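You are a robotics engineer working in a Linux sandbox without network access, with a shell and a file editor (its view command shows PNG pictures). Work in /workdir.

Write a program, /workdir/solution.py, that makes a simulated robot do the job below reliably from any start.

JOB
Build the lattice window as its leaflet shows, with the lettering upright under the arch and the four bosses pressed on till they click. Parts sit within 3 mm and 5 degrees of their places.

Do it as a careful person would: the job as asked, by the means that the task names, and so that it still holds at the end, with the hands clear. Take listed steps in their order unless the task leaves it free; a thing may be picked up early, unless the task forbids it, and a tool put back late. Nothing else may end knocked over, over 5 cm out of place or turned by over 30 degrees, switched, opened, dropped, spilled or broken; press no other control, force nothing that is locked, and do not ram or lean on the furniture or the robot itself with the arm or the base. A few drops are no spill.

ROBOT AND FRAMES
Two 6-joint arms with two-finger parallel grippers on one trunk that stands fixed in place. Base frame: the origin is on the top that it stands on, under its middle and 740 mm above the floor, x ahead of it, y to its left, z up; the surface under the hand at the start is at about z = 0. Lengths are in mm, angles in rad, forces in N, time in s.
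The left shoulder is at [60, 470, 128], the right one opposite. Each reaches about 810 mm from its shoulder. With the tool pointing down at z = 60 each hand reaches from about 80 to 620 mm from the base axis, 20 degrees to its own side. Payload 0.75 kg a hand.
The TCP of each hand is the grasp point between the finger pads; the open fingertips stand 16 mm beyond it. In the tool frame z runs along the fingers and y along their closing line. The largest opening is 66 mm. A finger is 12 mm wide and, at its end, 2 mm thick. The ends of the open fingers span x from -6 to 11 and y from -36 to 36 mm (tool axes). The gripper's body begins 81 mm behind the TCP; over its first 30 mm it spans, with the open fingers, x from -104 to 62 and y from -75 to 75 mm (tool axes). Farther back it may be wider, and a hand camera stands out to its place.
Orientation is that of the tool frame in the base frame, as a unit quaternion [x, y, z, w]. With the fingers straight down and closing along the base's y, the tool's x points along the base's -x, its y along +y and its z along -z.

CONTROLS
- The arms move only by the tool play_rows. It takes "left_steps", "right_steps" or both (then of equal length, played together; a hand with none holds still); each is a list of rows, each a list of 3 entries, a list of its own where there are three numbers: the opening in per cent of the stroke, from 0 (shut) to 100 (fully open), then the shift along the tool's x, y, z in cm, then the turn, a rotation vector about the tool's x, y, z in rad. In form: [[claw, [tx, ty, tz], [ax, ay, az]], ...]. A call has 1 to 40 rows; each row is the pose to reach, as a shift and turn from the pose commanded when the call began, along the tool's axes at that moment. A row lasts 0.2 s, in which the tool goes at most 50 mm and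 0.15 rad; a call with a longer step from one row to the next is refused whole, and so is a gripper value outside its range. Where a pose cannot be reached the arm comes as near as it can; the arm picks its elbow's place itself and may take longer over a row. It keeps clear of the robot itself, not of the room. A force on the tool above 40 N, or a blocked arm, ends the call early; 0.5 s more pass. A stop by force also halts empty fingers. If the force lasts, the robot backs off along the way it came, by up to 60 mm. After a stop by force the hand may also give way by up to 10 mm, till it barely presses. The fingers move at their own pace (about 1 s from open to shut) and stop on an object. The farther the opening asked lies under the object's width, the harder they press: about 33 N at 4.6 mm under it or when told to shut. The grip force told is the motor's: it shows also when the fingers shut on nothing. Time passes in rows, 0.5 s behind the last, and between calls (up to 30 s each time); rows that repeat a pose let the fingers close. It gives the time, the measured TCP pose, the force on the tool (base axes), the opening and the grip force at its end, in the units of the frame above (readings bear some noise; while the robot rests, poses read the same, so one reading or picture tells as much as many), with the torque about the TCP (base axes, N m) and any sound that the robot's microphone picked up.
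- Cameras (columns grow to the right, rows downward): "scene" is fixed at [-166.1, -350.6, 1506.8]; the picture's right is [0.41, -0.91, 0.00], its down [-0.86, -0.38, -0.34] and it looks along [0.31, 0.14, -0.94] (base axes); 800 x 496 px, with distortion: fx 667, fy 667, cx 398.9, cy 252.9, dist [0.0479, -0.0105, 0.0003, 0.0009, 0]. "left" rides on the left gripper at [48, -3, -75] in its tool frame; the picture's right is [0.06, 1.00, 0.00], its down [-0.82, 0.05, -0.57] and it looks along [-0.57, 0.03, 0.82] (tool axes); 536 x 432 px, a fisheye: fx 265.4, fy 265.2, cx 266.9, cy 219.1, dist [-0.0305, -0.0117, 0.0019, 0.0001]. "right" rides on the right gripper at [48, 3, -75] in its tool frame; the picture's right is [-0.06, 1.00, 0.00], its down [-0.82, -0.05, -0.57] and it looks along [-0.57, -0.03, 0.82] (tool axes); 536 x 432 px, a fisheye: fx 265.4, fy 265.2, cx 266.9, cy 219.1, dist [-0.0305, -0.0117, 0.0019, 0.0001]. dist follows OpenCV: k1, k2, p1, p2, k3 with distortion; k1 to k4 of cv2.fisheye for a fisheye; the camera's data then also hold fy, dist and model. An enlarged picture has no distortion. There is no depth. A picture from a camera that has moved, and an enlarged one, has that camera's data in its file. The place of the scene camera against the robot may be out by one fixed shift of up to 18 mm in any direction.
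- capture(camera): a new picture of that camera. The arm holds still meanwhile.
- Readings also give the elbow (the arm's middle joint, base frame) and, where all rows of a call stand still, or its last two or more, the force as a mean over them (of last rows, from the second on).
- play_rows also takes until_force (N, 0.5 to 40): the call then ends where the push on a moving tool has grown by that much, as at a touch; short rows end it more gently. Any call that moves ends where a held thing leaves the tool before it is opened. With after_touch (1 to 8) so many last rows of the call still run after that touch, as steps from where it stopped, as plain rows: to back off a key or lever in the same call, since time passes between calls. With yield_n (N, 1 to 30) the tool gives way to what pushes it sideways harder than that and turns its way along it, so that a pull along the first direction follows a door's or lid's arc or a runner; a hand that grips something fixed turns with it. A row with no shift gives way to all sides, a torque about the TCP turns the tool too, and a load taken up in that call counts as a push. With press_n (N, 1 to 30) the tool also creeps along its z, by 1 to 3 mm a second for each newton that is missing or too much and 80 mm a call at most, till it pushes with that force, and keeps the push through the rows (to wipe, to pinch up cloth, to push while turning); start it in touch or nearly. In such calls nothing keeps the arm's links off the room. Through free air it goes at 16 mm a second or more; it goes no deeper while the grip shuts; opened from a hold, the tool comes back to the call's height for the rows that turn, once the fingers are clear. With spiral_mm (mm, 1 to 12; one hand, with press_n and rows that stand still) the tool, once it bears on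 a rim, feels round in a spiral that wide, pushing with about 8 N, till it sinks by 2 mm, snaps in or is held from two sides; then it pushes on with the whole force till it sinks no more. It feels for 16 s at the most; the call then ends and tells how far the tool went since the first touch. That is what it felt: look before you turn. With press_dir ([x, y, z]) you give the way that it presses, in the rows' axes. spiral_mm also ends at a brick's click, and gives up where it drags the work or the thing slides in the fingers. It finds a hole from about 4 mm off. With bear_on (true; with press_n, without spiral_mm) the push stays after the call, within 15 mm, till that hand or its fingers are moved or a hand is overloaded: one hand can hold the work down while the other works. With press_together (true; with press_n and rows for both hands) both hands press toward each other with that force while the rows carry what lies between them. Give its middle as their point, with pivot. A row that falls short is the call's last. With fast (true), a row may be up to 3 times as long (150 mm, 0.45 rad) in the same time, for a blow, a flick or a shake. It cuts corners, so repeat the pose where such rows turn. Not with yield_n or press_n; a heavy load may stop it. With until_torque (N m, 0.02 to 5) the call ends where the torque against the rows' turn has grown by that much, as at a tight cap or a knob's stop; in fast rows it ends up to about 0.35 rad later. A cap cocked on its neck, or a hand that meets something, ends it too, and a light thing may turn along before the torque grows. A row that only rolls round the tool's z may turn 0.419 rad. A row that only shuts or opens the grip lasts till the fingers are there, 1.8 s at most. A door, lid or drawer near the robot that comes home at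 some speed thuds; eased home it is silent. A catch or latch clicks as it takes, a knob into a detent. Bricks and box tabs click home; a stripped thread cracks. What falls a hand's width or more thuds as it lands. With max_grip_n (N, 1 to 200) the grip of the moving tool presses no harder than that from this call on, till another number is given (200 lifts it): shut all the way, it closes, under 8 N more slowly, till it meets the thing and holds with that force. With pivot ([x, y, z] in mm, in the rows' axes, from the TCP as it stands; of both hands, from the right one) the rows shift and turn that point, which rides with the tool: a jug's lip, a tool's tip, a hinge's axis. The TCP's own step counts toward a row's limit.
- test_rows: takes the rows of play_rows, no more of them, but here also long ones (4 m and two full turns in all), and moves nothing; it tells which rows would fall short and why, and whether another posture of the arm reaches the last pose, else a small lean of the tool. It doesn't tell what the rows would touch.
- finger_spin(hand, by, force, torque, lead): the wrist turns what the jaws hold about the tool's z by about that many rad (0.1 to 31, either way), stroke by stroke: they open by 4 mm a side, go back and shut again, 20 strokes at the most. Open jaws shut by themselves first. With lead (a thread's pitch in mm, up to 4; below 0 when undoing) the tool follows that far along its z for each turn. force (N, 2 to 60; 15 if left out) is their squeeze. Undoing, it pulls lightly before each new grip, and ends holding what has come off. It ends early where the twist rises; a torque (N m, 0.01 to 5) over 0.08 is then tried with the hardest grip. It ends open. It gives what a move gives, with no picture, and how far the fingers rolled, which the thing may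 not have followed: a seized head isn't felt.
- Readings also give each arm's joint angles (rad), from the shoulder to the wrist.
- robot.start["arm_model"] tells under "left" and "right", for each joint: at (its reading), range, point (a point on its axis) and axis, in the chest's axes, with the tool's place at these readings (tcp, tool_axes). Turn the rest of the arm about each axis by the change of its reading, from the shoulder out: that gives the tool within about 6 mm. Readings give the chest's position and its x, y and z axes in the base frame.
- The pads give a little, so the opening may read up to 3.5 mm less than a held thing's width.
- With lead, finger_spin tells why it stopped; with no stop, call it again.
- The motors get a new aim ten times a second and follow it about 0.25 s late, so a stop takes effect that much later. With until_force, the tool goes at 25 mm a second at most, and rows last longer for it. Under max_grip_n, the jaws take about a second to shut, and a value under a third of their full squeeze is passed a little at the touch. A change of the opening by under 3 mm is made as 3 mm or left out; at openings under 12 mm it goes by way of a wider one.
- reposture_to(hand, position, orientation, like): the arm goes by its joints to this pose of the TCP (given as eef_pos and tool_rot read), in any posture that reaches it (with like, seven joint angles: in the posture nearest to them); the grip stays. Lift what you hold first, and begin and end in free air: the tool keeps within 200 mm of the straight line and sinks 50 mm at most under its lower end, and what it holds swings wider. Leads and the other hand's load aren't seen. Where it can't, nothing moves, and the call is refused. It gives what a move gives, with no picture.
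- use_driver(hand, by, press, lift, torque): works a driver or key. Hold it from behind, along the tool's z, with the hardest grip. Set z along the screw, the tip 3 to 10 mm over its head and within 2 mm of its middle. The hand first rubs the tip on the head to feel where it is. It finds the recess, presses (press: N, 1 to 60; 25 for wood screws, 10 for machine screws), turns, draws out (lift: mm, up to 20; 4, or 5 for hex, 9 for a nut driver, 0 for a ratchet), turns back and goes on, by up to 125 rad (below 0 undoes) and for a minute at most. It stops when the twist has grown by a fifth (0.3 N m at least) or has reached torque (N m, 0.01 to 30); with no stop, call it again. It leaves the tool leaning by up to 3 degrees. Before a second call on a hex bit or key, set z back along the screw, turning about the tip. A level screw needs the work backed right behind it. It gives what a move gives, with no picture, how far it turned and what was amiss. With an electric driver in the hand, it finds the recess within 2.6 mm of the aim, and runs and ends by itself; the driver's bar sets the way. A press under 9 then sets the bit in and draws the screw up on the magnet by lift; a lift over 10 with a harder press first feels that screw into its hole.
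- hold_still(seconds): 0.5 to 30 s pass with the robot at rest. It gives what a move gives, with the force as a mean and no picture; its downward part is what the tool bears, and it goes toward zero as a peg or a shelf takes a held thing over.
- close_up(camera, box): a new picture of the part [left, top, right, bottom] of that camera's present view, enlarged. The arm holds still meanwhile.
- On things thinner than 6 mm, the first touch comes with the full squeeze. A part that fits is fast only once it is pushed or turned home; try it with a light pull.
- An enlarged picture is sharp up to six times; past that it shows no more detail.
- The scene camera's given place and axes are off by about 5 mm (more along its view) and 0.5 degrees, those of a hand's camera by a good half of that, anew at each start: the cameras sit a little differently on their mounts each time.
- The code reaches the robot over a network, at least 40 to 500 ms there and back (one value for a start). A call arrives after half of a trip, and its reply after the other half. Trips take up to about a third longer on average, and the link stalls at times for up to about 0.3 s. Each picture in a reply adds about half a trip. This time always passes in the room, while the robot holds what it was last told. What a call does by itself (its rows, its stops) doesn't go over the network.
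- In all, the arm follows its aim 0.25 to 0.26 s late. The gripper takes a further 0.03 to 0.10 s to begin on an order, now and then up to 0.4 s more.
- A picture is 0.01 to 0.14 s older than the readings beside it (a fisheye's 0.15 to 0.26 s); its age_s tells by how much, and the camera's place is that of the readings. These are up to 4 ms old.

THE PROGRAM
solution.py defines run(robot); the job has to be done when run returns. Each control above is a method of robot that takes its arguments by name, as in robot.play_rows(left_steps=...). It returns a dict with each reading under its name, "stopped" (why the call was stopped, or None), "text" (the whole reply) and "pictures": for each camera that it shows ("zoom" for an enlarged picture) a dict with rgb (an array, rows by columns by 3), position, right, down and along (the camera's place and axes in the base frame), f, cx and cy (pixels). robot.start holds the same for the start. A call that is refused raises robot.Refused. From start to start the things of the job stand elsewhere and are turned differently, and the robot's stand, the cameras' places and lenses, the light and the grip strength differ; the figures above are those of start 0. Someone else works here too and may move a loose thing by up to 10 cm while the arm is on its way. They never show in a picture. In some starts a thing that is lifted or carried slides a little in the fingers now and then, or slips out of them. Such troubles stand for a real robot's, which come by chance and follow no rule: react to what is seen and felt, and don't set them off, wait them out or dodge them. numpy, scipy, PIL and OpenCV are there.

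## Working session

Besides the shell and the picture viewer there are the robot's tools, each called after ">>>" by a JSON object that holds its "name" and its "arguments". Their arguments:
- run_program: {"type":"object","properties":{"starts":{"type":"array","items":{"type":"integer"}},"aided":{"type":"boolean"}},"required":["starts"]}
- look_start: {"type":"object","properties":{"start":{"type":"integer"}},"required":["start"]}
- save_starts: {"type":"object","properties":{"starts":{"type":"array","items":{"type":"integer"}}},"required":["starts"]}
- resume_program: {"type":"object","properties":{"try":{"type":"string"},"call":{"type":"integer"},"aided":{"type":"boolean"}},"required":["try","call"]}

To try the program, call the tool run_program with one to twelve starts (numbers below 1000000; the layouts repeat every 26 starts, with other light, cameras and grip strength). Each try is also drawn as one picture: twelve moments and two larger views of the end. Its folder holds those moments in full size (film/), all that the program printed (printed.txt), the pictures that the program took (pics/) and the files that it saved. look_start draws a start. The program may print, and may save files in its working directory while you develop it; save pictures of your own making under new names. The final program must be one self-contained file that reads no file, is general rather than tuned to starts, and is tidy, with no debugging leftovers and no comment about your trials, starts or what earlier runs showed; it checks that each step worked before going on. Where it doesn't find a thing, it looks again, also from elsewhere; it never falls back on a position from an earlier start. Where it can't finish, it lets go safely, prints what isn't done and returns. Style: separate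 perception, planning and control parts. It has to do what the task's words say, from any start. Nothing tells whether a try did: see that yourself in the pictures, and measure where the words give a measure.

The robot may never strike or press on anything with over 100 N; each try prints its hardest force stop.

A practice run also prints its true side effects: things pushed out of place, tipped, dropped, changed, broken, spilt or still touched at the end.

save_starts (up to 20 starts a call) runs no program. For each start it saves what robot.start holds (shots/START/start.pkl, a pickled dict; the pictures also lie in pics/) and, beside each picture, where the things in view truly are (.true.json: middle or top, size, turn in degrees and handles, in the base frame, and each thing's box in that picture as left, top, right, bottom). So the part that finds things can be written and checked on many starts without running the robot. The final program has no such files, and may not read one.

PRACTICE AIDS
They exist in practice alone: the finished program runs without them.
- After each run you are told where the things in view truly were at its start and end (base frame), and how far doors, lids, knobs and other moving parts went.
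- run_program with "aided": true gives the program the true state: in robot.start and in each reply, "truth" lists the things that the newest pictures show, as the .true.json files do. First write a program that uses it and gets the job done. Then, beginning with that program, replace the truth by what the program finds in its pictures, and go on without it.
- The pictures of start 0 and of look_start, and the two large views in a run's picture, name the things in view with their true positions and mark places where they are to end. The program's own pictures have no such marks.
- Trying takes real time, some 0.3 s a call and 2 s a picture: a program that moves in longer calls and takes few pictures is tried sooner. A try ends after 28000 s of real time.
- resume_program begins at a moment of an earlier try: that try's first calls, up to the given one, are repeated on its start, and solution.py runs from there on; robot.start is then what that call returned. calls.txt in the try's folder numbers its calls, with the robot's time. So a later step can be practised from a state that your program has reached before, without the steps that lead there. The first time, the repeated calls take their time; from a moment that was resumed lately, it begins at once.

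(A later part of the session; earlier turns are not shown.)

```bash
cd /workdir && cat src/c_vision.py src/d_scene.py src/e_chain.py
```

```text
# ======================================================================================
# Perception
# ======================================================================================

# Stretches colours away from that of the table, from which pine differs in hue more than in brightness.
BRIGHTNESS = np.outer(TABLE, TABLE) / np.dot(TABLE, TABLE)
STRETCH = 2.5 * np.eye(3) - 1.5 * BRIGHTNESS

# The inner outline of a finger in the tool's axes, with y counted from its pad.
FINGER_OUTLINE = np.array([(33, 40, -62), (27, 29, -47), (23.5, 14.8, -40), (7.8, 0.5, 16.5), (-1.7, 0, 16.5),
                           (-20, 3, -57), (-20, 3, -90)])


class Picture:
    """An image with its lens model and the pose of its camera."""

    def __init__(self, data):
        self.rgb = np.ascontiguousarray(data["rgb"], np.float32)
        self.smooth = cv2.GaussianBlur(cv2.transform(self.rgb, STRETCH), (0, 0), 0.6)
        self.size = np.array(self.rgb.shape[1::-1])
        self.focal = np.array([data["f"], data.get("fy") or data["f"]], float)
        self.centre = np.array([data["cx"], data["cy"]], float)
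        self.model = data.get("model")
        self.dist = data.get("dist")
        axes = np.array([data["right"], data["down"], data["along"]], float).T
        self.pose = pose(data["position"], Rotation.from_matrix(axes).as_matrix())
        self.usable = np.zeros(self.rgb.shape[:2], np.uint8)
        self.usable[3:-3, 3:-3] = 1
        if self.model == "fisheye":
            rows, columns = np.indices(self.usable.shape)
            self.usable[np.hypot(columns - self.centre[0], rows - self.centre[1]) > 0.49 * self.size[0]] = 0

    def project(self, points):
        """Pixels of points that are given in the camera's frame."""
        xy, z = points[..., :2], points[..., 2]
        if self.model == "fisheye":
            radius = np.maximum(norm(xy), 1e-9)
            angle = np.arctan2(radius, z)
            square = np.minimum(angle, 1.4) ** 2
            k = self.dist
            scale = angle * (1 + square * (k[0] + square * (k[1] + square * (k[2] + square * k[3])))) / radius
        else:
            scale = 1 / np.maximum(z, 1e-3)
            if self.model:
                square = np.minimum(norm(xy) * scale, 1.5) ** 2
                scale = scale * (1 + square * (self.dist[0] + square * self.dist[1]))
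        return xy * scale[..., None] * self.focal + self.centre

    def pixels(self, points):
        """Pixels of points that are given in the base frame."""
        return self.project(apply(inv(self.pose), points))

    def mask_fingers(self, tool, opening):
        outline = np.vstack([np.linspace(a, b, 12) for a, b in zip(FINGER_OUTLINE, FINGER_OUTLINE[1:])])
        for side in (-1, 1):
            line = np.clip(self.pixels(apply(tool, (outline + (0, opening / 2, 0)) * (1, side, 1))), -2e4, 2e4)
            corners = np.vstack([line, line[[-1, 0]] + (side * 3000, 0)]).astype(np.int32)
            cv2.fillPoly(self.usable, [corners], 0)
            cv2.polylines(self.usable, [corners], True, 0, round(self.focal[0] / 30))

    def shows(self, pixels):
        column, row = np.moveaxis(np.clip(np.rint(pixels), 0, self.size - 1).astype(int), -1, 0)
        return self.usable[row, column] > 0

    def sample(self, pixels, image=None):
        image = self.smooth if image is None else image
        return cv2.remap(image, pixels.astype(np.float32), None, cv2.INTER_LINEAR, borderMode=cv2.BORDER_REPLICATE)


def cast(eye, targets, bodies):
    """Follows rays from eye through targets to the first of the (shape, pose) bodies.

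    Gives the share of the way to the target at which each ray ends, and the colour to be expected there.
    """
    reach = np.full(len(targets), np.inf)
    colour = np.tile(np.array(TABLE, float), (len(targets), 1))
    for shape, T in bodies:
        start = apply(inv(T), eye)
        way = (targets - eye) @ T[:3, :3]
        slope = 1 / np.where(abs(way) < 1e-9, 1e-9, way)
        a, b = (shape.low - start) * slope, (shape.high - start) * slope
        rays = np.flatnonzero(np.minimum(a, b).max(1) < np.maximum(a, b).min(1))
        if not len(rays):
            continue
        a, b = ((shape.boxes[:, :, k] - start) * slope[rays, None] for k in (0, 1))
        entries = np.minimum(a, b)
        entry = entries.max(2)
        entry[(entry > np.maximum(a, b).min(2)) | (entry < 0)] = np.inf
        box, each = entry.argmin(1), np.arange(len(rays))
        nearer = entry[each, box] < reach[rays]
        light = 0.55 + 0.45 * abs(T[2, entries[each, box].argmax(1)])
        reach[rays[nearer]] = entry[each, box][nearer]
        colour[rays[nearer]] = (shape.colours[box] * light[:, None])[nearer]
    return reach, colour


class EdgeProbe:
    """How strong an edge the picture shows along short lines across a body's visible edges."""

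    STEP = 0.5

    def __init__(self, picture, shape, T, others, reach):
        self.picture, self.reach = picture, reach
        eye = picture.pose[:3, 3]
        points, tangents, steps, weights = shape.edges(apply(inv(T), eye))
        self.index = np.flatnonzero(picture.shows(picture.pixels(apply(T, points))))
        bodies = shape.bodies(T) + list(others)
        spots = apply(T, points[self.index])
        self.index = self.index[(1 - cast(eye, spots, bodies)[0]) * norm(spots - eye) < 0.6]
        self.points = points[self.index]
        self.count = len(self.index)
        if not self.count:
            return
        spots, tangents, steps = apply(T, self.points), tangents[self.index] @ T[:3, :3].T, steps[self.index]
        self.origin = picture.pixels(spots)
        along = unit(picture.pixels(spots + 0.1 * tangents) - self.origin)
        self.across = np.c_[along[:, 1], -along[:, 0]]

        pixel = unit(np.cross(tangents, spots - eye)) * norm(spots - eye)[:, None] / picture.focal[0]
        beside = (spots + np.array([0.3, -0.3, 2.5, -2.5])[:, None, None] * pixel).reshape(-1, 3)
        left, right, far_left, far_right = cast(eye, beside, bodies)[1].reshape(4, -1, 3)
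        crowded = np.isnan(steps[:, 0]) & (norm(left - far_left) + norm(right - far_right) > 5)
        steps = np.where(np.isnan(steps), left - right, steps) @ (STRETCH - 0.7 * BRIGHTNESS)
        self.weight = np.where(crowded, 0.15, 1.0) * weights[self.index]

        self.offsets = np.arange(-reach - self.STEP, reach + 1.5 * self.STEP, self.STEP)
        lines = self.origin[:, None] + self.offsets[:, None] * self.across[:, None]
        colours = sum(picture.sample(lines + k * along[:, None]) for k in (-1, 0, 1)) / 3
        slope = (colours[:, 2:] - colours[:, :-2]) / (2 * self.STEP)
        self.offsets = self.offsets[1:-1]
        agreement = (unit(slope) * unit(steps)[:, None]).sum(-1)
        self.strength = norm(slope) * np.where(norm(steps)[:, None] > 30, np.clip(3 * agreement + 0.3, 0, 1), 1)
        self.strength *= picture.shows(lines[:, 1:-1])
        faint = 3.5 + 0.02 * norm(colours).mean(1, keepdims=True)
        inner = self.strength[:, 1:-1]
        self.rows, columns = np.nonzero((inner > self.strength[:, :-2]) & (inner >= self.strength[:, 2:])
                                        & (inner > 0.5 * faint))
        before, peak, after = (self.strength[self.rows, columns + k] for k in range(3))
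        self.peaks = self.offsets[columns + 1] + self.STEP * (before - after) / (2 * (before - 2 * peak + after))
        self.merit = peak ** 2 / (peak ** 2 + (1.5 * faint[self.rows, 0]) ** 2)

    def travel(self, T):
        """How far each edge point lies across its line when the body has the pose T."""
        return ((self.picture.pixels(apply(T, self.points)) - self.origin) * self.across).sum(1)

    def jacobian(self, T):
        here = self.travel(T)
        sizes = np.array([0.05] * 3 + [5e-4] * 3)
        return np.array([(self.travel(T @ motion(step)) - here) for step in np.diag(sizes)]).T / sizes

    def support(self, blur):
        """For each line and each offset along it, the merit of an edge within about blur pixels."""
        table = np.zeros((self.count, len(self.offsets)), np.float32)
        if len(self.rows):
            bumps = self.merit[:, None] * np.exp(-0.5 * ((self.offsets - self.peaks[:, None]) / blur) ** 2)
            first = np.flatnonzero(np.diff(self.rows, prepend=-1))
            table[self.rows[first]] = np.maximum.reduceat(bumps, first)
        table[:, [0, -1]] = 0
        return table * np.sqrt(self.weight)[:, None]

    def match(self, travel, blur):
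        """For each line, the way from travel to the edge nearby, and how far to trust that."""
        miss = self.peaks - travel[self.rows]
        pull = self.merit * np.exp(-0.5 * (miss / blur) ** 2)
        total = np.bincount(self.rows, pull ** 2, self.count) + 1e-9
        return np.bincount(self.rows, pull ** 2 * miss, self.count) / total, np.minimum(np.sqrt(total), 1)


class Fit:
    """A body's pose, the share of its edges that were found, and what the edges tell of the pose."""

    def __init__(self, T, score=0.0, count=0, information=None):
        self.pose, self.score, self.count = T, score, count
        self.information = np.zeros((6, 6)) if information is None else information


TRIALS = np.random.default_rng(0).standard_normal((1500, 12))


def fit_pose(pictures, shape, guess, spread, others=(), reaches=(10, 5, 4)):
    """Moves a shape onto its edges in the pictures.

    The columns of spread are the twists, in the shape's own axes, by which guess may be off.
    """
    spread = np.diag(spread) if np.ndim(spread) == 1 else spread
    size = spread.shape[1]
    state, fit = np.zeros(size), Fit(guess)
    for reach in reaches:
        T = guess @ motion(spread @ state)
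        probes = [p for p in (EdgeProbe(picture, shape, T, others, reach) for picture in pictures) if p.count]
        if sum(p.count for p in probes) < 8:
            return Fit(guess)
        slopes = np.vstack([p.jacobian(T) for p in probes])
        J = slopes @ spread
        weight = np.concatenate([p.weight for p in probes])
        splits = np.cumsum([p.count for p in probes])[:-1]
        change = np.zeros(size)
        if reach > 6:
            change = search_edges(probes, J, state, reach)
        for blur in (2.5, 2.0, 1.5, 1.2, 1.0, 1.0) if reach > 4 else (1.2, 1.0, 0.8, 0.8):
            matches = [p.match(part, blur) for p, part in zip(probes, np.split(J @ change, splits))]
            miss, trust = np.concatenate(matches, axis=1)
            weighted = J.T * trust * weight / blur ** 2
            change += np.linalg.solve(weighted @ J + np.eye(size), weighted @ miss - state - change)
        state = state + change
        fit = Fit(guess @ motion(spread @ state), trust @ weight / weight.sum(), weight.sum(),
                  slopes.T * trust * weight @ slopes)
    return fit


def search_edges(probes, J, state, reach):
    """Tries many changes of a pose at once, in ever smaller clouds, for the one that meets most edges."""
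    change = np.zeros(J.shape[1])
    lines = np.arange(0, len(J), 1 + len(J) // 400)
    for scale, blur in ((1.0, reach / 4), (0.4, reach / 7), (0.15, 1.2)):
        table = np.vstack([p.support(blur) for p in probes])
        trials = np.vstack([change, change + scale * TRIALS[:, :len(change)]])
        columns = np.rint((trials @ J[lines].T + reach) / EdgeProbe.STEP).astype(int)
        merit = table[lines, np.clip(columns, 0, table.shape[1] - 1)].mean(1)
        change = trials[np.argmax(merit - 0.003 * ((trials + state) ** 2).sum(1))]
    return change


class Plan:
    """A level grid over a part of the table, on which pictures are laid out as seen from above."""

    CELL = 2.0

    def __init__(self, low, high, z):
        self.low = np.array(low, float)
        x, y = np.meshgrid(*[np.arange(a, b, self.CELL) for a, b in zip(low, high)], indexing="ij")
        self.points = np.stack([x, y, np.full_like(x, z)], -1)

    def view(self, picture):
        """The colour of each cell, and whether the picture shows it."""
        pixels = picture.pixels(self.points)
        return picture.sample(pixels, cv2.GaussianBlur(picture.rgb, (0, 0), 0.8)), picture.shows(pixels)

    def blobs(self, mask, area):
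        """The x and y of the cells of each patch of at least that area, the largest first."""
        labels = ndimage.label(mask)[0]
        sizes = np.bincount(labels.ravel()) * self.CELL ** 2
        return [self.points[labels == k][:, :2] for k in np.argsort(-sizes) if k and sizes[k] >= area]


def hues(rgb):
    """How red and how yellow colours are, whatever the light's strength."""
    logs = np.log(rgb + 4)
    return logs[..., 0] - logs[..., 1], logs[..., 1] - logs[..., 2]


def find_frame(picture):
    """The frame's pose, found by its blue pane, with its y pointing away from the robot; or None."""
    plan = Plan((0, -600), (700, 600), (PANE_TOP + FRAME_TOP) / 2)
    rgb, shown = plan.view(picture)
    fits = []
    for blob in plan.blobs(ndimage.binary_opening(shown & (sum(hues(rgb)) < -0.1), iterations=3), 8000)[:4]:
        corners = cv2.boxPoints(cv2.minAreaRect(blob.astype(np.float32)))
        x, y = max(np.diff(corners[:3], axis=0), key=norm)
        guess = flat(*corners.mean(0), 0, np.arctan2(y, x) % np.pi - np.pi)
        fits.append(fit_pose([picture], FRAME, guess, [8, 8, 8, 0.02, 0.02, 0.04], (), (30, 15, 8, 4)))
    best = max(fits, key=lambda fit: fit.score, default=None)
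    note('find_frame', [round(f.score, 2) for f in fits], best and best.pose[:3, 3])  #D
    return level(best.pose) if best and best.score > 0.45 else None


class Part:
    def __init__(self, kind, T):
        self.kind, self.shape, self.pose = kind, SHAPES[kind], T


class Bench:
    """What is known of the things on the table."""

    def __init__(self, shoulders):
        self.frame = None
        self.assembly = Assembly(FRAME)
        self.loose = []
        self.tall = [(Shape([(-30, 30, -30, 30, 0, 1000)], DARK), np.eye(4))]
        self.tall += [(Shape([(-55, 55, -55, 55, 0, 160)], DARK), flat(x, y)) for x, y, _ in shoulders]
        self.feet = [(Shape([(-48, 48, -48, 48, 0, 40)], DARK), np.eye(4))]

    def bodies(self, but=None):
        brackets = Shape([(-130, 130, -111, 111, 0, 4)], PINE), self.frame
        return self.tall + self.feet + [brackets] + [(p.shape, p.pose) for p in self.loose if p is not but]


# ======================================================================================
# Planning
# ======================================================================================


class Chain:
    """An arm's kinematics, with the errors of its readings as they are learnt from its camera."""

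    JOINTS = [0, 1, 3, 4, 5, 6]
    # How large the errors may be: shift and tilt of the base, zeros of the joints, shift and turn of the camera.
    PRIOR = np.r_[15, 15, 5, 0.01, 0.01, [0.04] * 5, 0.06, [3] * 3, [0.005] * 3]
    UNEXPLAINED = np.diag([0.3] * 3 + [0.0015] * 3) ** 2

    def __init__(self, start, side):
        model = start["arm_model"][side]
        chest = np.round(start["chest position"])
        self.limits = np.array(model["range"])[self.JOINTS]
        self.axes = unit(np.array(model["axis"], float)[self.JOINTS])
        self.points = np.array(model["point"])[self.JOINTS] + chest
        self.hand = pose(chest + model["tcp"], Rotation.from_matrix(np.transpose(model["tool_axes"])).as_matrix())
        self.axes, self.points, self.hand = self.links(-np.array(model["at"])[self.JOINTS])
        self.shoulder, self.ahead = self.points[1], np.cross(self.axes[1], UP)
        self.bones = [complex(v @ self.ahead, v[2]) for v in np.diff(self.points[[1, 2, 4]], axis=0)]
        self.limits[2, 0] = np.angle(self.bones[1] / self.bones[0])
        self.wrist = apply(inv(self.hand), self.points[4])
        self.mount = inv(read_pose(start, side)) @ Picture(start["pictures"][side]).pose
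        self.errors, self.covariance = np.zeros(len(self.PRIOR)), np.diag(self.PRIOR ** 2)
        self.base = np.eye(4)
        self.sightings = []

    def links(self, joints):
        """The joints' axes, a point on each, and the hand's pose."""
        T, axes, points = np.eye(4), [], []
        for axis, point, angle in zip(self.axes, self.points, joints):
            axes.append(T[:3, :3] @ axis)
            points.append(apply(T, point))
            turn = rot(axis * angle)
            T = T @ pose(point - turn @ point, turn)
        return np.array(axes), np.array(points), T @ self.hand

    def forward(self, joints):
        return self.links(joints)[2]

    def inverse(self, T):
        """The joint angles at which the hand reads T; the elbow is straight where the arm is too short."""
        upper, fore = self.bones
        x, y, z = apply(T, self.wrist) - self.shoulder
        goal = complex(np.hypot(x, y), z)
        cosine = (abs(goal) ** 2 - abs(upper) ** 2 - abs(fore) ** 2) / (2 * abs(upper * fore))
        waist = np.angle(complex(x, y) / complex(*self.ahead[:2])) * self.axes[0, 2]
        elbow = np.arccos(np.clip(cosine, -1, 1)) + np.angle(fore / upper)
        shoulder = np.angle((upper + fore * np.exp(-1j * elbow)) / goal)
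        carried = rot(self.axes[0] * waist) @ rot(self.axes[1] * (shoulder + elbow))
        basis = np.array([self.axes[3], self.axes[4], np.cross(self.axes[3], self.axes[4])])
        N = basis @ carried.T @ T[:3, :3] @ self.hand[:3, :3].T @ basis.T
        return np.array([waist, shoulder, elbow, np.arctan2(N[1, 0], -N[2, 0]), np.arccos(np.clip(N[0, 0], -1, 1)),
                         np.arctan2(N[0, 1], N[0, 2]) * np.sign(self.axes[3] @ self.axes[5])])

    def tool(self, joints):
        """Where the tool truly is at these readings."""
        return self.base @ self.forward(joints + self.errors[5:11])

    def camera(self, joints):
        return self.tool(joints) @ motion(self.errors[11:]) @ self.mount

    def joints_for(self, tool, spare=0.0):
        """The readings at which the tool truly has this pose, or None if a joint has not that much to spare."""
        joints = self.inverse(inv(self.base) @ tool) - self.errors[5:11]
        room = np.minimum(joints - self.limits[:, 0], self.limits[:, 1] - joints)
        return joints if (room > np.array([1, 1, 2.5, 1, 1, 1]) * (spare + 0.05)).all() else None

    def sensitivity(self, joints, T):
        """How each error moves a body that the camera sees at T, in that body's axes."""
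        axes, points, hand = self.links(joints + self.errors[5:11])
        T = inv(self.base) @ T
        still = np.zeros((3, 3))
        turns = np.vstack([still, np.eye(3)[:2], axes, still, hand[:3, :3].T])
        pivots = np.vstack([still, still[:2], points, still, [hand[:3, 3]] * 3])
        shifts = np.cross(turns, T[:3, 3] - pivots)
        shifts[:3], shifts[11:14] = np.eye(3), hand[:3, :3].T
        return np.hstack([shifts @ T[:3, :3], turns @ T[:3, :3]]).T

    def doubt(self, joints, T):
        """The covariance of where a body that stands at T will be seen."""
        J = self.sensitivity(joints, T)
        return J @ self.covariance @ J.T + self.UNEXPLAINED

    def learn(self, picture, fit, truth, unknown=(0,) * 6):
        """Takes in that a body seen as in fit stands at truth, give or take unknown."""
        scatter = np.linalg.inv(fit.information + 1e-6 * np.eye(6)) + self.UNEXPLAINED + np.diag(unknown) ** 2
        self.sightings.append((picture.joints, inv(picture.pose) @ fit.pose, truth, np.linalg.inv(scatter)))
        for leniency in (1e6, 100, 25):
            normal, pull = np.diag(self.PRIOR ** -2), -self.errors / self.PRIOR ** 2
            for joints, seen, place, weight in self.sightings:
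                T = self.camera(joints) @ seen
                miss, J = twist_of(inv(T) @ place), self.sensitivity(joints, T)
                weighted = J.T @ weight / (1 + miss @ weight @ miss / leniency)
                normal, pull = normal + weighted @ J, pull + weighted @ miss
            self.covariance = np.linalg.inv(normal)
            self.errors = self.errors + self.covariance @ pull
            self.base = motion(np.r_[self.errors[:5], 0])
        camera = self.camera(picture.joints)
        fit.pose, picture.pose = camera @ inv(picture.pose) @ fit.pose, camera
```

```bash
cd /workdir && cat src/f_plan.py src/g_arm.py
```

```text
def sweep(chain, start, goal, step):
    """Tool poses that ease from start to goal, swinging round the arm's base without tipping the hand."""
    ends = [chain.inverse(T) for T in (start, goal)]
    swing = (ends[1] - ends[0])[[0, 5]] @ (chain.axes[0, 2], -chain.axes[5] @ chain.hand[:3, 2])
    turn = swing + wrap(heading_of(goal) - heading_of(start) - swing)
    tip = rotvec(start[:3, :3].T @ rot(-turn * UP) @ goal[:3, :3])
    a, b = (np.array([np.hypot(x, y), np.arctan2(y, x), z])
            for x, y, z in (start[:3, 3] - chain.shoulder, goal[:3, 3] - chain.shoulder))
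    length = max(norm((b - a) * (1, max(a[0], b[0]), 1)), 300 * np.hypot(turn, norm(tip)))
    count = int(np.ceil(length / step)) + (3 if length > 3 * step else 1)
    speeds = np.minimum(np.minimum(np.arange(count) + 2, count - np.arange(count)), 4)
    tools = []
    for share in np.cumsum(speeds) / speeds.sum():
        radius, bearing, z = a + share * (b - a)
        tools.append(pose(chain.shoulder + (radius * np.cos(bearing), radius * np.sin(bearing), z),
                          rot(share * turn * UP) @ start[:3, :3] @ rot(share * tip)))
    return tools


def finger_points(opening):
    return np.array([(x, side * (opening / 2 + y), z) for side in (-1, 1) for x in (-4, 10)
                     for y, z in ((0, 16), (2, 16), (6, 0), (11, -20), (15, -40))], float)


BODY_POINTS = np.array([(x, side * y, z) for side in (-1, 1) for z in (-78, -125)
                        for x, y in ((62, 20), (40, 50), (25, 75), (-25, 75), (-60, 40), (-104, 25))]
                       + [(x, y, -240) for x, y in rectangle(35, 35)], float)


def underside_points(shape):
    (x0, y0, _), (x1, y1, _) = shape.low, shape.high
    return np.array([(x, y, 2) for x in np.linspace(x0, x1, 2 + int((x1 - x0) / 12)) for y in (y0, y1)])


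class Obstacles:
    """The bounding boxes of bodies, to measure how far points keep off them."""

    def __init__(self, bodies):
        self.inverse = np.array([inv(T) for _, T in bodies])
        self.middle = np.array([(shape.low + shape.high) / 2 for shape, _ in bodies])
        self.half = np.array([(shape.high - shape.low) / 2 for shape, _ in bodies])

    def clearance(self, points):
        local = np.einsum("bij,nj->nbi", self.inverse[:, :3, :3], points) + self.inverse[:, :3, 3]
        beyond = abs(local - self.middle) - self.half
        return (norm(np.maximum(beyond, 0)) + np.minimum(beyond.max(2), 0)).min()


def plan_route(chain, start, goal, height, points, obstacles):
    """Waypoints for the tool, at this height or above, on which the points that ride with it keep clear."""
    up, over = (shifted(T, max(0.0, height - T[2, 3]) * UP) for T in (start, goal))
    routes = [[up, over]]
    for radius, share in itertools.product((330, 400, 270), (0.5, 0.0, 1.0)):
        between = up[:3, 3] + share * (over[:3, 3] - up[:3, 3])
        spot = chain.shoulder * (1, 1, 0) + radius * unit((between - chain.shoulder) * (1, 1, 0)) + between * UP
        routes.append([up, pose(spot, up[:3, :3]), pose(spot, over[:3, :3]), over])
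    enough = min(25, *(obstacles.clearance(apply(T, points)) - 2 for T in (up, over)))
    best, widest = None, -np.inf
    for route in routes:
        tools = [T for a, b in zip(route, route[1:]) for T in sweep(chain, a, b, 30)]
        if any(chain.joints_for(T) is None for T in tools):
            continue
        room = min(obstacles.clearance(apply(T, points)) for T in tools)
        if room > widest:
            best, widest = route + [goal], room
        if room >= enough:
            break
    return best


@dataclass
class Grip:
    """A way to hold a part: the tool's pose in the part's axes, and the width between the pads."""
    tool: np.ndarray
    width: float
    cost: float


@dataclass
class Move:
    """One arm takes a part to a goal: to a seat in the frame or, with no seat, to a spot on the table."""
    cost: float
    side: str = None
    part: Part = None
    grip: Grip = None
    goal: np.ndarray = None
    seat: int = None


def grips_of(kind):
    """Each hold is a place along the part, the middle and the width across it there, and its cost."""
    holds = {"long bar": [(0, 0, 12, 0), (38, 0, 12, 0.8)],
             "flowered bar": [(19, 0, 12, 0), (55, 0, 12, 3)],
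             "jamb": [(0, 0, 26, 0), (25, 0, 26, 1), (50, 0, 26, 4)],
             "sill": [(0, 0, 26, 0), (25, 0, 26, 1), (50, 0, 26, 4)],
             "lintel": [(0, 12, 50, 0), (63, 0, 26, 5)],
             "boss": [(0, 0, 22, 0)]}[kind]
    headings = np.arange(16) * np.pi / 8 if kind == "boss" else (0, np.pi)
    above = 2.5 if kind == "boss" else 3.5
    return [Grip(hand_pose((x, y, above + 4 * lean), heading, lean), width, cost + 15 * lean ** 2)
            for along, y, width, cost in holds for x in sorted({-along, along})
            for heading in headings for lean in (0, 0.15, 0.28, 0.4)]


def turns_of(kind):
    """The turns about its upright axis after which a part looks the same."""
    count = {"boss": 16, "sill": 1, "lintel": 1}.get(kind, 2)
    return [flat(0, 0, 0, 2 * np.pi * k / count) for k in range(count)]


class Planner:
    """Chooses which arm takes which part where, and by which grip."""

    HANDOVER_COST = 5.0

    def __init__(self, bench, chains):
        self.bench, self.chains = bench, chains

    def strain(self, side, tool):
        """How awkward it is for an arm to work at this pose."""
        chain = self.chains[side]
        low, high = chain.joints_for(tool, 0.1), chain.joints_for(shifted(tool, 60 * UP), 0.05)
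        if low is None or high is None:
            return np.inf
        bend = low[2] - chain.limits[2, 0]
        radius = norm((tool[:3, 3] - chain.shoulder)[:2])
        return 12 * max(0, 0.9 - bend) ** 2 + (max(0, 240 - radius) / 50) ** 2 + 0.03 * low[5] ** 2

    def costs(self, side, grips, T, obstacles):
        """For each grip, how awkward and how cramped it is with the part at T."""
        costs = np.array([self.strain(side, T @ grip.tool) for grip in grips])
        for k in np.flatnonzero(np.isfinite(costs)):
            tool = T @ grips[k].tool
            fingers = obstacles.clearance(apply(tool, finger_points(grips[k].width + 8)))
            body = obstacles.clearance(apply(tool, BODY_POINTS))
            costs[k] += max(0, 3 - fingers) ** 2 + (max(0, 25 - body) / 10) ** 2
        return costs

    def carry(self, side, part, start, goals):
        """The cheapest move of one arm with the part from start to one of the goals."""
        grips, obstacles = grips_of(part.kind), Obstacles(self.bench.bodies(but=part))
        taking = self.costs(side, grips, start, obstacles) + [grip.cost for grip in grips]
        usable = [k for k in np.argsort(taking)[:24] if np.isfinite(taking[k])]
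        moves = [Move(np.inf)]
        for goal in goals:
            putting = self.costs(side, [grips[k] for k in usable], goal, obstacles)
            moves += [Move(taking[k] + cost, side, part, grips[k], goal) for k, cost in zip(usable, putting)]
        return min(moves, key=cost_of)

    def to_seat(self, part, start, seat, sides=SIDES):
        goals = [self.bench.frame @ SEATS[part.kind][seat] @ turn for turn in turns_of(part.kind)]
        return replace(min((self.carry(side, part, start, goals) for side in sides), key=cost_of), seat=seat)

    def free_spots(self, part):
        """Poses on the table between the arms where the part has room, the roomiest first."""
        obstacles, points = Obstacles(self.bench.bodies(but=part)), underside_points(part.shape)
        middle = np.mean([chain.shoulder for chain in self.chains.values()], axis=0)
        yaws = [0] if part.kind == "boss" else np.pi / 2 + np.array([0, -0.3, 0.3, -0.7, 0.7, np.pi / 2])
        spots = []
        for x, y, yaw in itertools.product(range(20, 361, 10), range(-120, 121, 20), yaws):
            for half in range(2 if len(turns_of(part.kind)) == 1 else 1):
                T = flat(middle[0] + x, middle[1] + y, 0, yaw + half * np.pi)
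                room = obstacles.clearance(apply(T, points))
                if room > 7:
                    spots.append(((max(0, 25 - room) / 10) ** 2, abs(y) / 40 + max(0, 70 - x) / 20, T))
        spots.sort(key=lambda spot: spot[0] + spot[1])
        return [(cost, T) for cost, _, T in spots]

    def handover(self, part, seat):
        """The move that lays the part where the other arm can take it on to its seat."""
        best = Move(np.inf)
        for k, (cost, spot) in enumerate(self.free_spots(part)[:120]):
            if k >= 12 and best.cost < self.HANDOVER_COST + k / 5:
                break
            for giver, taker in (SIDES, SIDES[::-1]):
                first = self.carry(giver, part, part.pose, [spot @ turn for turn in turns_of(part.kind)])
                if first.cost < best.cost:
                    total = self.HANDOVER_COST + cost + first.cost + self.to_seat(part, spot, seat, [taker]).cost
                    best = min(best, replace(first, cost=total), key=cost_of)
        return best

    def next_move(self, parts, seats):
        """Shares the parts out among the seats, and gives the easiest of those moves."""
        moves = [[self.to_seat(part, part.pose, seat) for seat in seats] for part in parts]
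        table = np.minimum([[move.cost for move in row] for row in moves], 2 * self.HANDOVER_COST)
        pairs = sorted(zip(*linear_sum_assignment(table)), key=table.__getitem__)
        for i, j in pairs:
            move = moves[i][j]
            if move.cost > self.HANDOVER_COST:
                move = min(move, self.handover(parts[i], seats[j]), key=cost_of)
            if np.isfinite(move.cost):
                return move
        return None


def cost_of(move):
    return move.cost


# ======================================================================================
# Control
# ======================================================================================

OPEN = 66.0


class Mishap(Exception):
    """A step did not go as planned."""


class Arm:
    """Moves a tool to true poses, making up for the sag and the friction of the joints."""

    # By how much the command has to lead each joint while its angle falls, and while it rises.
    LEAD = np.array([[-4, -28, -9, -4, -4, -5], [4, 5, 8, 4, 4, 5]]) / 1000

    def __init__(self, robot, side):
        self.robot, self.side, self.chain = robot, side, Chain(robot.start, side)
        self.lead, self.opening = self.LEAD.copy(), OPEN
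        self.read(robot.start)
        self.restart()

    def read(self, reply):
        self.joints = self.chain.inverse(read_pose(reply, self.side))
        self.width = reply[self.side + "_gripper_width"]

    def restart(self):
        """Takes the measured pose for the commanded one, as the robot does after a stop."""
        self.aim, self.sense, self.command = self.joints, np.zeros(6), self.chain.forward(self.joints)

    @property
    def tool(self):
        return self.chain.tool(self.joints)

    @property
    def target(self):
        return self.chain.tool(self.aim)

    def look(self, box=None):
        if box is None:
            picture = Picture(self.robot.capture(camera=self.side)["pictures"][self.side])
        else:
            picture = Picture(self.robot.close_up(camera=self.side, box=box)["pictures"]["zoom"])
        picture.joints, picture.pose = self.joints, self.chain.camera(self.joints)
        picture.mask_fingers(self.tool, self.width)
        return picture

    def rows(self, commands):
        twists = [twist_of(inv(self.command) @ T) for T in commands]
        claw = float(np.clip(100 * self.opening / OPEN, 0, 100))
        return {self.side + "_steps": [[claw, (t[:3] / 10).tolist(), t[3:].tolist()] for t in twists]}

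    def send(self, commands, **options):
        reply = self.robot.play_rows(**self.rows(commands), **options)
        self.read(reply)
        self.command = commands[-1]
        if reply["stopped"]:
            self.restart()
            raise Mishap(f"the {self.side} arm was stopped: {reply['stopped']}")
        return reply

    def follow(self, tools, free=True):
        """Plays one row for each pose. In free air, what the joints miss at the end improves their lead."""
        path = [self.chain.joints_for(tool) for tool in tools]
        if any(joints is None for joints in path):
            raise Mishap(f"the {self.side} arm does not reach")
        commands, travel = [self.command], np.zeros(6)
        for joints in path:
            self.sense = np.clip(self.sense + (joints - self.aim) / 0.002, -1, 1)
            travel += abs(joints - self.aim)
            self.aim = joints
            lead = self.lead.mean(0) + self.sense * (self.lead[1] - self.lead[0]) / 2
            last = commands[-1]
            step = twist_of(inv(last) @ self.chain.forward(joints + lead))
            count = 1 + int(max(norm(step[:3]) / 48, norm(step[3:]) / 0.145))
            commands += [last @ motion(step * (k + 1) / count) for k in range(count)]
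        for first in range(1, len(commands), 40):
            self.send(commands[first:first + 40])
        if free:
            for k in np.flatnonzero((abs(self.sense) > 0.8) & (travel > 0.008)):
                self.improve_lead(k, 0.8 * (self.aim - self.joints)[k])

    def improve_lead(self, joint, miss):
        way = int(self.sense[joint] > 0)
        self.lead[way, joint] += miss
        usual = self.LEAD[1, joint] - self.LEAD[0, joint]
        band = np.clip(self.lead[1, joint] - self.lead[0, joint], 0.3 * usual, 1.6 * usual)
        self.lead[1 - way, joint] = self.lead[way, joint] + (-band if way else band)

    def move(self, *goals, step=35.0, free=True):
        stations = [self.target, *goals]
        self.follow([T for a, b in zip(stations, stations[1:]) for T in sweep(self.chain, a, b, step)], free)

    def rise(self, by, step=10.0):
        self.move(shifted(self.target, by * UP), step=step)

    def approach(self, goal, points, tolerance):
        """Comes down on goal, each time the same way, till the points that ride with the tool stand over their places."""
        above = self.chain.joints_for(shifted(goal, 12 * UP))
        if above is None:
            raise Mishap(f"the {self.side} arm does not reach")
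        aside = np.array([0.008, 0, 0, 0.012, 0, 0.016])
        run_up = [self.chain.tool(above + share * aside) for share in (1, 1, 0.4)]
        for attempt in range(8):
            self.follow(sweep(self.chain, self.target, run_up[0], 20) + run_up[1:]
                        + [shifted(goal, z * UP) for z in (8, 4, 1.5, 0, 0)])
            miss = apply(self.tool, points) - apply(goal, points)
            note('   appr', miss[:, :2].mean(0), norm(miss[:, :2]).max(), miss[:, 2].min(), miss[:, 2].max(), (self.joints - self.aim) * 1e3)  #D
            if norm(miss[:, :2]).max() < tolerance * (1 + attempt / 5) and abs(miss[:, 2].mean()) < 2:
                break

    def set_opening(self, opening):
        self.opening = opening
        self.send([self.command] * 2)
```

```bash
cd /workdir && cat src/h_job.py dev/harness.py dev/load.py dev/x1.py dev/x2.py dev/show.py
```

```text
# ======================================================================================
# The job
# ======================================================================================

NEAR_VIEW = [110, 0, 426, 316]


class Builder:
    def __init__(self, robot):
        self.robot = robot
        self.arms = {side: Arm(robot, side) for side in SIDES}
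        self.bench = Bench([arm.chain.shoulder for arm in self.arms.values()])
        self.planner = Planner(self.bench, {side: arm.chain for side, arm in self.arms.items()})
        self.empty = {kind: list(range(len(seats))) for kind, seats in SEATS.items()}
        self.working = None

    def park(self, arm):
        self.travel(arm, hand_pose(arm.chain.shoulder + (260, 0, 80)))

    def use(self, side):
        """Gives this arm, once the other one is out of its way."""
        if self.working not in (None, side):
            self.park(self.arms[self.working])
        self.working = side
        return self.arms[side]

    def travel(self, arm, goal, part=None, held=None):
        points, height = np.vstack([BODY_POINTS, finger_points(OPEN)]), 95
        if part is not None:
            points = np.vstack([points, apply(held, underside_points(part.shape))])
            height = 85
        route = plan_route(arm.chain, arm.target, goal, height, points, Obstacles(self.bench.tall))
        if route is None:
            raise Mishap(f"the {arm.side} arm finds no way")
        arm.move(*route, step=38 if part is None else 28)

    def sight_frame(self, arm, picture, others=(), slack=0.5):
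        """Finds the frame in a hand's picture, and learns from where it shows."""
        doubt = arm.chain.doubt(picture.joints, self.bench.frame) + np.diag([slack] * 3 + [slack / 200] * 3) ** 2
        reaches = (40, 20, 10, 5, 4) if np.trace(doubt) > 10 else (10, 5, 4)
        fit = fit_pose([picture], self.bench.assembly, self.bench.frame, np.linalg.cholesky(doubt), others, reaches)
        note('  frame', fit.score, fit.count, tw(inv(self.bench.frame) @ fit.pose))  #D
        if fit.score < 0.45 or fit.count < 30:
            return None
        arm.chain.learn(picture, fit, self.bench.frame)
        return fit

    def calibrate(self, arm):
        towards = (self.bench.frame[:3, 3] - arm.chain.shoulder) * (1, 1, 0)
        bearing = np.arctan2(towards[1], towards[0])
        for turn, lean, height in ((0, 0, 170), (0.8, 0.1, 130), (1.7, 0, 100), (2.6, 0, 130), (1.2, 0.4, 90), (0, 0.45, 80),
                                   (0, -0.15, 100), (-0.9, 0, 150), (-1.7, 0.3, 90), (-2.6, 0, 100)):
            for back in range(0, 200, 20):
                view = hand_pose(self.bench.frame[:3, 3] - back * unit(towards) + height * UP, bearing + turn, lean)
                if (arm.chain.joints_for(view, 0.15) is not None
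                        and Obstacles(self.bench.tall).clearance(apply(view, BODY_POINTS)) > 35):
                    self.travel(arm, view)
                    self.sight_frame(arm, arm.look(), slack=2)
                    break

    def relocate(self, arm, part, slack):
        picture = arm.look()
        others = self.bench.assembly.bodies(self.bench.frame)
        fit = fit_pose([picture], part.shape, part.pose, [slack, slack, min(slack, 2), 0.004, 0.004, slack / 200], others,
                       (30, 15, 5, 4) if slack > 2 else (10, 5, 4))
        note('  part', fit.score, fit.count, tw(inv(part.pose) @ fit.pose))  #D
        if fit.score < 0.4:
            raise Mishap(f"the {part.kind} is not where it was")
        if part.kind != "boss":
            arm.chain.learn(picture, fit, flat(*fit.pose[:2, 3], 0, yaw_of(fit.pose)), (100, 100, 0.3, 0.02, 0.002, 1))
        part.pose = flat(*fit.pose[:2, 3], 0, yaw_of(fit.pose))

    def sight_held(self, arm, part, held, picture, others, slack=1.0):
        """The part's pose in the tool's axes. It may have slid along the pads or turned between them."""
        tool = arm.tool
        to_tip = inv(held) @ pose(TIP - 5 * UP)
        spread = np.array([twist_of(to_tip @ motion(step) @ inv(to_tip)) for step in
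                           np.diag([1.5 * slack, 0.6, slack, 0.01, 0.03 * slack, 0.008])]).T
        fit = fit_pose([picture], part.shape, tool @ held, spread, others, (20, 10, 5, 4))
        note('  held', fit.score, fit.count, tw(inv(tool @ held) @ fit.pose))  #D
        if fit.score < 0.35:
            raise Mishap(f"the {part.kind} does not show between the fingers")
        return inv(tool) @ fit.pose

    def pick(self, arm, part, grip):
        arm.opening = OPEN
        self.travel(arm, shifted(part.pose @ grip.tool, 70 * UP))
        self.relocate(arm, part, 6)
        arm.opening = min(OPEN, grip.width + 14)
        for _ in range(3):
            hover = shifted(part.pose @ grip.tool, 20 * UP)
            arm.approach(hover, finger_points(grip.width), 1.5)
            self.relocate(arm, part, 1.5)
            if norm((part.pose @ grip.tool - arm.tool)[:2, 3]) < 2:
                break
        arm.move(shifted(arm.target, (part.pose @ grip.tool - arm.tool)[2, 3] * UP), step=6, free=False)
        note('  at grip', tw(inv(part.pose @ grip.tool) @ arm.tool))  #D
        arm.set_opening(0)
        note('  width', arm.width, tw(inv(part.pose @ grip.tool) @ arm.tool))  #D
        if not -5 < arm.width - grip.width < 3:
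            raise Mishap(f"the fingers missed the {part.kind}")
        arm.rise(22, 6)
        return self.sight_held(arm, part, inv(grip.tool), arm.look(NEAR_VIEW), [])

    def release(self, arm):
        arm.set_opening(arm.width + 10)
        arm.rise(25, 6)

    def lay_down(self, arm, part, held, goal):
        self.travel(arm, shifted(goal, 30 * UP) @ inv(held), part, held)
        held = self.sight_held(arm, part, held, arm.look(NEAR_VIEW), [])
        arm.approach(shifted(goal, 8 * UP) @ inv(held), apply(held, underside_points(part.shape)), 3)
        arm.move(shifted(goal, -0.5 * UP) @ inv(held), step=3, free=False)
        part.pose = goal
        self.release(arm)

    def insert(self, arm, part, held, goal):
        seat, entry = inv(self.bench.frame) @ goal, ENTRY[part.kind]
        self.travel(arm, shifted(goal, (entry + 30) * UP) @ inv(held), part, held)
        work = self.bench.assembly.bodies(self.bench.frame)
        picture = arm.look()
        self.sight_frame(arm, picture, [(part.shape, arm.tool @ held)], 1)
        held = self.sight_held(arm, part, held, picture, work)
        for attempt in range(5):
            points = apply(held, underside_points(part.shape))
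            arm.approach(shifted(goal, (entry + 3) * UP) @ inv(held), points, 1.5)
            fit = self.sight_frame(arm, arm.look(), [(part.shape, arm.tool @ held)])
            goal = (fit.pose if fit else self.bench.frame) @ seat
            held = self.sight_held(arm, part, held, arm.look(NEAR_VIEW), work)
            arm.approach(shifted(goal, (entry + 3) * UP) @ inv(held), points, 0.45)
            note('  hover', tw(inv(goal) @ arm.tool @ held))  #D
            arm.move(shifted(arm.target, -8 * UP), step=3, free=False)
            note('  peck', tw(inv(goal) @ arm.tool @ held))  #D
            if (inv(goal) @ arm.tool @ held)[2, 3] < entry - 2.5:
                arm.move(shifted(arm.target, -(entry - 2) * UP), step=4, free=False)
                note('  down', tw(inv(goal) @ arm.tool @ held))  #D
                if (inv(goal) @ arm.tool @ held)[2, 3] < (5 if part.kind == "boss" else 2):
                    break
            arm.look()  #D
            arm.move(shifted(goal, (entry + 10) * UP) @ inv(held), step=5)
        else:
            raise Mishap(f"the {part.kind} does not go in")
        arm.move(shifted(arm.target, (arm.tool - arm.target)[2, 3] * UP), free=False)
        self.release(arm)
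        if part.kind == "boss":
            self.press(arm, goal)
        arm.opening = OPEN
        arm.rise(35, 15)
        picture = arm.look()
        fit = self.sight_frame(arm, picture, [(part.shape, goal)])
        frame = fit.pose if fit else self.bench.frame
        seen = fit_pose([picture], part.shape, frame @ seat, [1, 1, 3, 0.005, 0.02, 0.01], self.bench.assembly.bodies(frame), (15, 8, 4, 4))
        note(' SEATED', seen.score, seen.count, tw(inv(frame @ seat) @ seen.pose))  #D
        miss = inv(frame @ seat) @ seen.pose
        self.bench.assembly.members.append((part.shape, seat @ flat(*miss[:2, 3], 0, yaw_of(miss))))

    def prepare(self):
        for arm in self.arms.values():
            self.park(arm)
        aid(self)  #D
        for side in SIDES[::-1]:
            self.calibrate(self.use(side))

    def build(self):
        for kind, seats in self.empty.items():
            while seats:
                checkpoint(self)  #D
                move = self.planner.next_move([p for p in self.bench.loose if p.kind == kind], seats)
                note('MOVE', kind, move.side, move.cost, 'seat', move.seat, 'from', move.part.pose[:2, 3], 'to', move.goal[:2, 3], 'grip', apply(move.grip.tool, TIP)[0], np.arccos(-move.grip.tool[2, 2]))  #D
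                arm = self.use(move.side)
                held = self.pick(arm, move.part, move.grip)
                if move.seat is None:
                    self.lay_down(arm, move.part, held, move.goal)
                else:
                    self.insert(arm, move.part, held, move.goal)
                    self.bench.loose.remove(move.part)
                    seats.remove(move.seat)


def run(robot):
    builder = Builder(robot)
    builder.prepare()
    builder.build()


# ---- development harness ----
import pickle, os, time, io, glob, traceback
np.set_printoptions(precision=1, suppress=True, linewidth=200)
CALLS, LAST, LOG, FITS = [0], [None], [], []
OUT = open('notes.txt', 'w') if 'runs' in os.getcwd() else io.StringIO()
def tw(T): return twist_of(T) * [1, 1, 1, 1e3, 1e3, 1e3]
def note(*a):
    print(CALLS[0], *[f'{x:.2f}' if isinstance(x, (float, np.floating)) else ' '.join(str(x).split()) if isinstance(x, np.ndarray) else x for x in a], file=OUT, flush=True)
class Spy:
    def __init__(s, r): s.r = r; s.start = r.start; s.Refused = r.Refused
    def __getattr__(s, n):
        def call(**k):
            CALLS[0] += 1
            rep = getattr(s.r, n)(**k)
            if n in ('capture', 'close_up'):
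                os.makedirs('own', exist_ok=True)
                cv2.imwrite('own/%d.png' % CALLS[0], rep['pictures'][k['camera'] if n == 'capture' else 'zoom']['rgb'][:, :, ::-1], [cv2.IMWRITE_PNG_COMPRESSION, 1])
            else:
                LAST[0] = rep
                odd = [l for l in rep['text'].split('\n') if l and not l.startswith(('time', 'left_', 'right_', 'chest', 'left joints allow', 'right joints allow'))]
                if odd and n != 'test_rows': note('   TEXT', ' | '.join(odd)[:600])
            return rep
        return call
_send = Arm.send
def send(s, c, **k):
    try: return _send(s, c, **k)
    finally: LOG.append(dict(call=CALLS[0], side=s.side, cmd=s.chain.inverse(s.command), q=s.joints, aim=s.aim, sense=s.sense.copy(), n=len(c), width=s.width, tool=s.tool, force=LAST[0][s.side + '_contact_force'], t=LAST[0]['time']))
Arm.send = send
_init = Picture.__init__
def init(s, d):
    _init(s, d); s.call = CALLS[0]; s.meta = {k: v for k, v in d.items() if k != 'rgb'}; s.masked = None
Picture.__init__ = init
_mask = Picture.mask_fingers
def mask(s, tool, w): _mask(s, tool, w); s.masked = (inv(s.pose) @ tool, w)
Picture.mask_fingers = mask
def names(bodies):
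    N = {id(v): k for k, v in SHAPES.items()}; N[id(FRAME)] = 'frame'
    return [(N[id(sh)], T) for sh, T in bodies if id(sh) in N]
_fit = fit_pose
def fit_pose(pictures, shape, guess, spread, others=(), reaches=(10, 5, 4)):
    f = _fit(pictures, shape, guess, spread, others, reaches)
    FITS.append(dict(pics=[(p.call, p.meta, p.pose, p.masked) for p in pictures], shape=names(shape.bodies(np.eye(4))), guess=guess, spread=spread, others=names(others), reaches=reaches, pose=f.pose, score=f.score))
    return f
KINDS = {'long lattice bar': 'long bar', 'flowered lattice bar': 'flowered bar', 'window jamb': 'jamb', 'window sill': 'sill', 'arched lintel': 'lintel', 'corner boss': 'boss'}
def true_pose(t):
    T = flat(*t['centre'][:2], 0, np.radians(t['yaw']))
    return T @ pose((0, -12, 0)) if 'lintel' in t['name'] else T
def aid(b):
    for t in b.robot.start['truth']:
        if t['name'] == 'window frame': b.bench.frame = true_pose(t)
        elif t['name'] in KINDS: b.bench.loose.append(Part(KINDS[t['name']], true_pose(t)))
def _shared():
    d = {'c' + k: v for k, v in globals().items() if isinstance(v, type) and v.__module__ == Spy.__module__}
    d.update({'s' + k: v for k, v in SHAPES.items()}); d['frame'] = FRAME
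    return d
def checkpoint(b):
    ids = {id(v): k for k, v in _shared().items()}; ids[id(b.robot)] = 'robot'
    class P(pickle.Pickler):
        def persistent_id(s, o): return ids.get(id(o))
    os.makedirs('/workdir/dev/ck', exist_ok=True)
    with open('/workdir/dev/ck/%s.pkl' % key_of(LAST[0]), 'wb') as f: P(f).dump((b, CALLS[0]))
    note('CHECKPOINT t', LAST[0]['time'], 'cpu', time.process_time())
def key_of(rep): return '_'.join('%.0f' % v for s in SIDES for v in rep[s + '_eef_pos'])
_checkpoint = checkpoint
def checkpoint(b):
    b.robot.hold_still(seconds=0.5); _checkpoint(b)
_run = run
def run(robot):
    spy = Spy(robot); LAST[0] = robot.start
    try:
        if robot.start['time'] > 0:
            d = _shared(); d['robot'] = spy
            class U(pickle.Unpickler):
                def persistent_load(s, k): return d[k]
            b, CALLS[0] = U(open('/workdir/dev/ck/%s.pkl' % key_of(robot.start), 'rb')).load()
            resumed(b)
        else:
            _run(spy)
    except Exception:
        note(traceback.format_exc()); print(traceback.format_exc()[-200:])
    finally:
        pickle.dump((LOG, FITS), open('log.pkl', 'wb'))
def resumed(b): b.build()
import sys,glob,pickle,time,json,os
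sys.path.insert(0,'/workdir/dev')
from mont import mont
for f in sorted(glob.glob('/workdir/src/*.py'))+['/workdir/dev/harness.py']: exec(compile(open(f).read(),f,'exec'))
np.set_printoptions(precision=2,suppress=True,linewidth=220)
def draw(pic,items,scale=2,others=()):
    im=cv2.resize(np.clip(pic.rgb*(0.6+0.4*pic.usable[...,None]),0,255).astype(np.uint8)[:,:,::-1],None,fx=scale,fy=scale,interpolation=cv2.INTER_CUBIC)
    for i,(sh,T) in enumerate(items):
        p=EdgeProbe(pic,sh,T,list(others)+[b for j,b in enumerate(items) if j!=i],4)
        if not p.count:continue
        m,t=p.match(np.zeros(p.count),1.)
        for o,tt,w in zip(p.origin,t,p.weight):
            c=(0,255,0) if tt>.45 else (255,0,255)
            if w<.2:c=(255,255,0)
            x,y=np.rint((o+.5)*scale-.5).astype(int);im[y:y+2,x:x+2]=c
    return im
def truth_of(s):
    th={}
    for f in glob.glob(f'/workdir/shots/{s}/pics/*.true.json'):
        for t in json.load(open(f))['things']: th[(t['name'],tuple(t['centre']))]=t
    return list(th.values())
class Fake:
    Refused=KeyError
    def __init__(s,n): s.start=pickle.load(open(f'/workdir/shots/{n}/start.pkl','rb'));s.start['truth']=truth_of(n)
def shp(n): return FRAME if n=='frame' else SHAPES[n]
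def pic_of(d,rec):
    call,meta,T,m=rec
    f=file_of(d,call)
    p=Picture(dict(meta,rgb=cv2.imread(f)[:,:,::-1]));p.pose=T
    if m:p.mask_fingers(T@m[0],m[1])
    return p
def rundir(n): return sorted(glob.glob(f'/workdir/runs/{n}*'))[0]
def file_of(d,call): return f'{d}/own/{call}.png'
if os.path.exists('/workdir/dev/a.jpg'): os.remove('/workdir/dev/a.jpg')
N=[0]
def press(self,arm,goal):
    N[0]+=1
    def see(tag):
        p=arm.look([167,80,367,280]);f=fit_pose([p],SHAPES['boss'],goal,[.3,.3,3,.005,.005,.001]);note(tag,f.score,tw(inv(goal)@f.pose))
    see(' before')
    T=shifted(arm.target,goal[:3,3]+HEIGHT*UP-apply(arm.target,TIP))
    arm.set_opening(0)
    arm.approach(shifted(T,6*UP),TIP[None],0.7)
    if N[0]==2:
        arm.move(shifted(T,1*UP),free=False)
        r=self.robot.play_rows(**arm.rows([arm.command]*15),press_n=27);arm.read(r)
        note('  press_n',apply(arm.tool,TIP)-apply(T,TIP),r[arm.side+'_contact_force'],list(r.keys()),r['stopped'])
        U=arm.chain.forward(arm.chain.joints_for(shifted(T,30*UP)))
        r=self.robot.play_rows(**arm.rows([shifted(arm.command,25*UP)]*2));arm.read(r);note('  up25',apply(arm.tool,TIP)-apply(T,TIP))
        r=self.robot.reposture_to(hand=arm.side,position=U[:3,3].tolist(),orientation=Rotation.from_matrix(U[:3,:3]).as_quat().tolist(),like=r[arm.side+'_joint angles']);arm.read(r)
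        note('  repost',r['time'],(arm.chain.inverse(U)-arm.joints)*1e3);arm.restart();arm.command=U
        arm.rise(15);note('  after up',(arm.joints-arm.aim)*1e3)
        arm.rise(-15);note('  after down',(arm.joints-arm.aim)*1e3)
    else:
        for k in range(25):
            arm.move(shifted(arm.target,-3*UP),step=3,free=False)
            F=LAST[0][arm.side+'_contact_force']
            note('  press',apply(arm.tool,TIP)-apply(T,TIP),F)
            if 'click' in LAST[0]['text'] or norm(np.array(F))>33:note(list(LAST[0].keys()));break
        arm.look()
        arm.move(shifted(T,15*UP),step=6)
    arm.set_opening(40);see(' after')
Builder.press=press
def resumed(b):
    try:b.build()
    finally:
        arm=b.arms['right'];b.use('right');b.park(arm)
        for T in (hand_pose(np.array([300,-400,50.])),hand_pose(np.array([60,-60,5.]),1.57),hand_pose(np.array([700,0,50.])),hand_pose(np.array([170,-400,5.]),2.6)):
            r=b.robot.test_rows(**arm.rows([T]));note({k:v for k,v in r.items() if k!='pictures'})
def _run(robot):
    b=Builder(robot);out=dict(truth=robot.start['truth'],pics=[],tests=[])
    for arm in b.arms.values():b.park(arm)
    p=Picture(robot.capture(camera='scene')['pictures']['scene']);out['scene']=(p.call,p.meta,p.pose,None)
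    b.bench.frame=find_frame(p)
    if b.bench.frame is None:aid(b)
    rng=np.random.default_rng(int(abs(robot.start['left_eef_pos'][0])*10))
    for side in SIDES[::-1]:
        arm=b.use(side);b.calibrate(arm);sg=-np.sign(arm.chain.shoulder[1])
        for bearing,radius in ((1.35,430),(0.8,470),(0.2,470),(-0.4,470),(-1.0,430),(-0.9,240),(0.2,240),(1.2,240)):
            b.travel(arm,hand_pose(arm.chain.shoulder*(1,1,0)+rot(sg*bearing*UP)@(radius,0,200),sg*bearing))
            p=arm.look();out['pics'].append((p.call,p.meta,p.pose,p.masked))
        for k in range(60):
            if k<30:
                tip=np.array([rng.uniform(60,190),rng.uniform(-40,200)*-sg,4])
            else:
                a=sg*rng.uniform(-1.3,1.7);tip=arm.chain.shoulder*(1,1,0)+rot(a*UP)@(rng.uniform(130,230),0,4)
            d=tip-arm.chain.shoulder;T=hand_pose(tip,np.arctan2(d[1],d[0])+rng.uniform(-2.8,2.8),rng.choice([0,0,.28]))
            if arm.chain.joints_for(T,.1) is None:continue
            r=robot.test_rows(**arm.rows(sweep(arm.chain,arm.command,T,150)));out['tests'].append((side,T,r['text']))
    out['errors']={s:a.chain.errors for s,a in b.arms.items()};out['frame']=b.bench.frame
    pickle.dump(out,open('survey.pkl','wb'))
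"""show.py RUN cols width call call ... : pictures with the fitted overlays"""
from load import *
d=rundir(sys.argv[1]);_,F=pickle.load(open(d+'/log.pkl','rb'));ims=[]
for c in map(int,sys.argv[4:]):
    fs=[(f,r) for f in F for r in f['pics'] if r[0]==c]
    if not fs: im=cv2.imread(file_of(d,c))
    else:
        p=pic_of(d,fs[-1][1])
        im=draw(p,[(shp(n),p.pose@inv(r[2])@f['pose']@M) for f,r in fs[-2:] for n,M in f['shape']],2)
    cv2.putText(im,str(c),(5,40),0,1.4,(0,255,255),2);ims.append(im)
mont(ims,'/workdir/dev/a.jpg',int(sys.argv[2]),int(sys.argv[3]))
```

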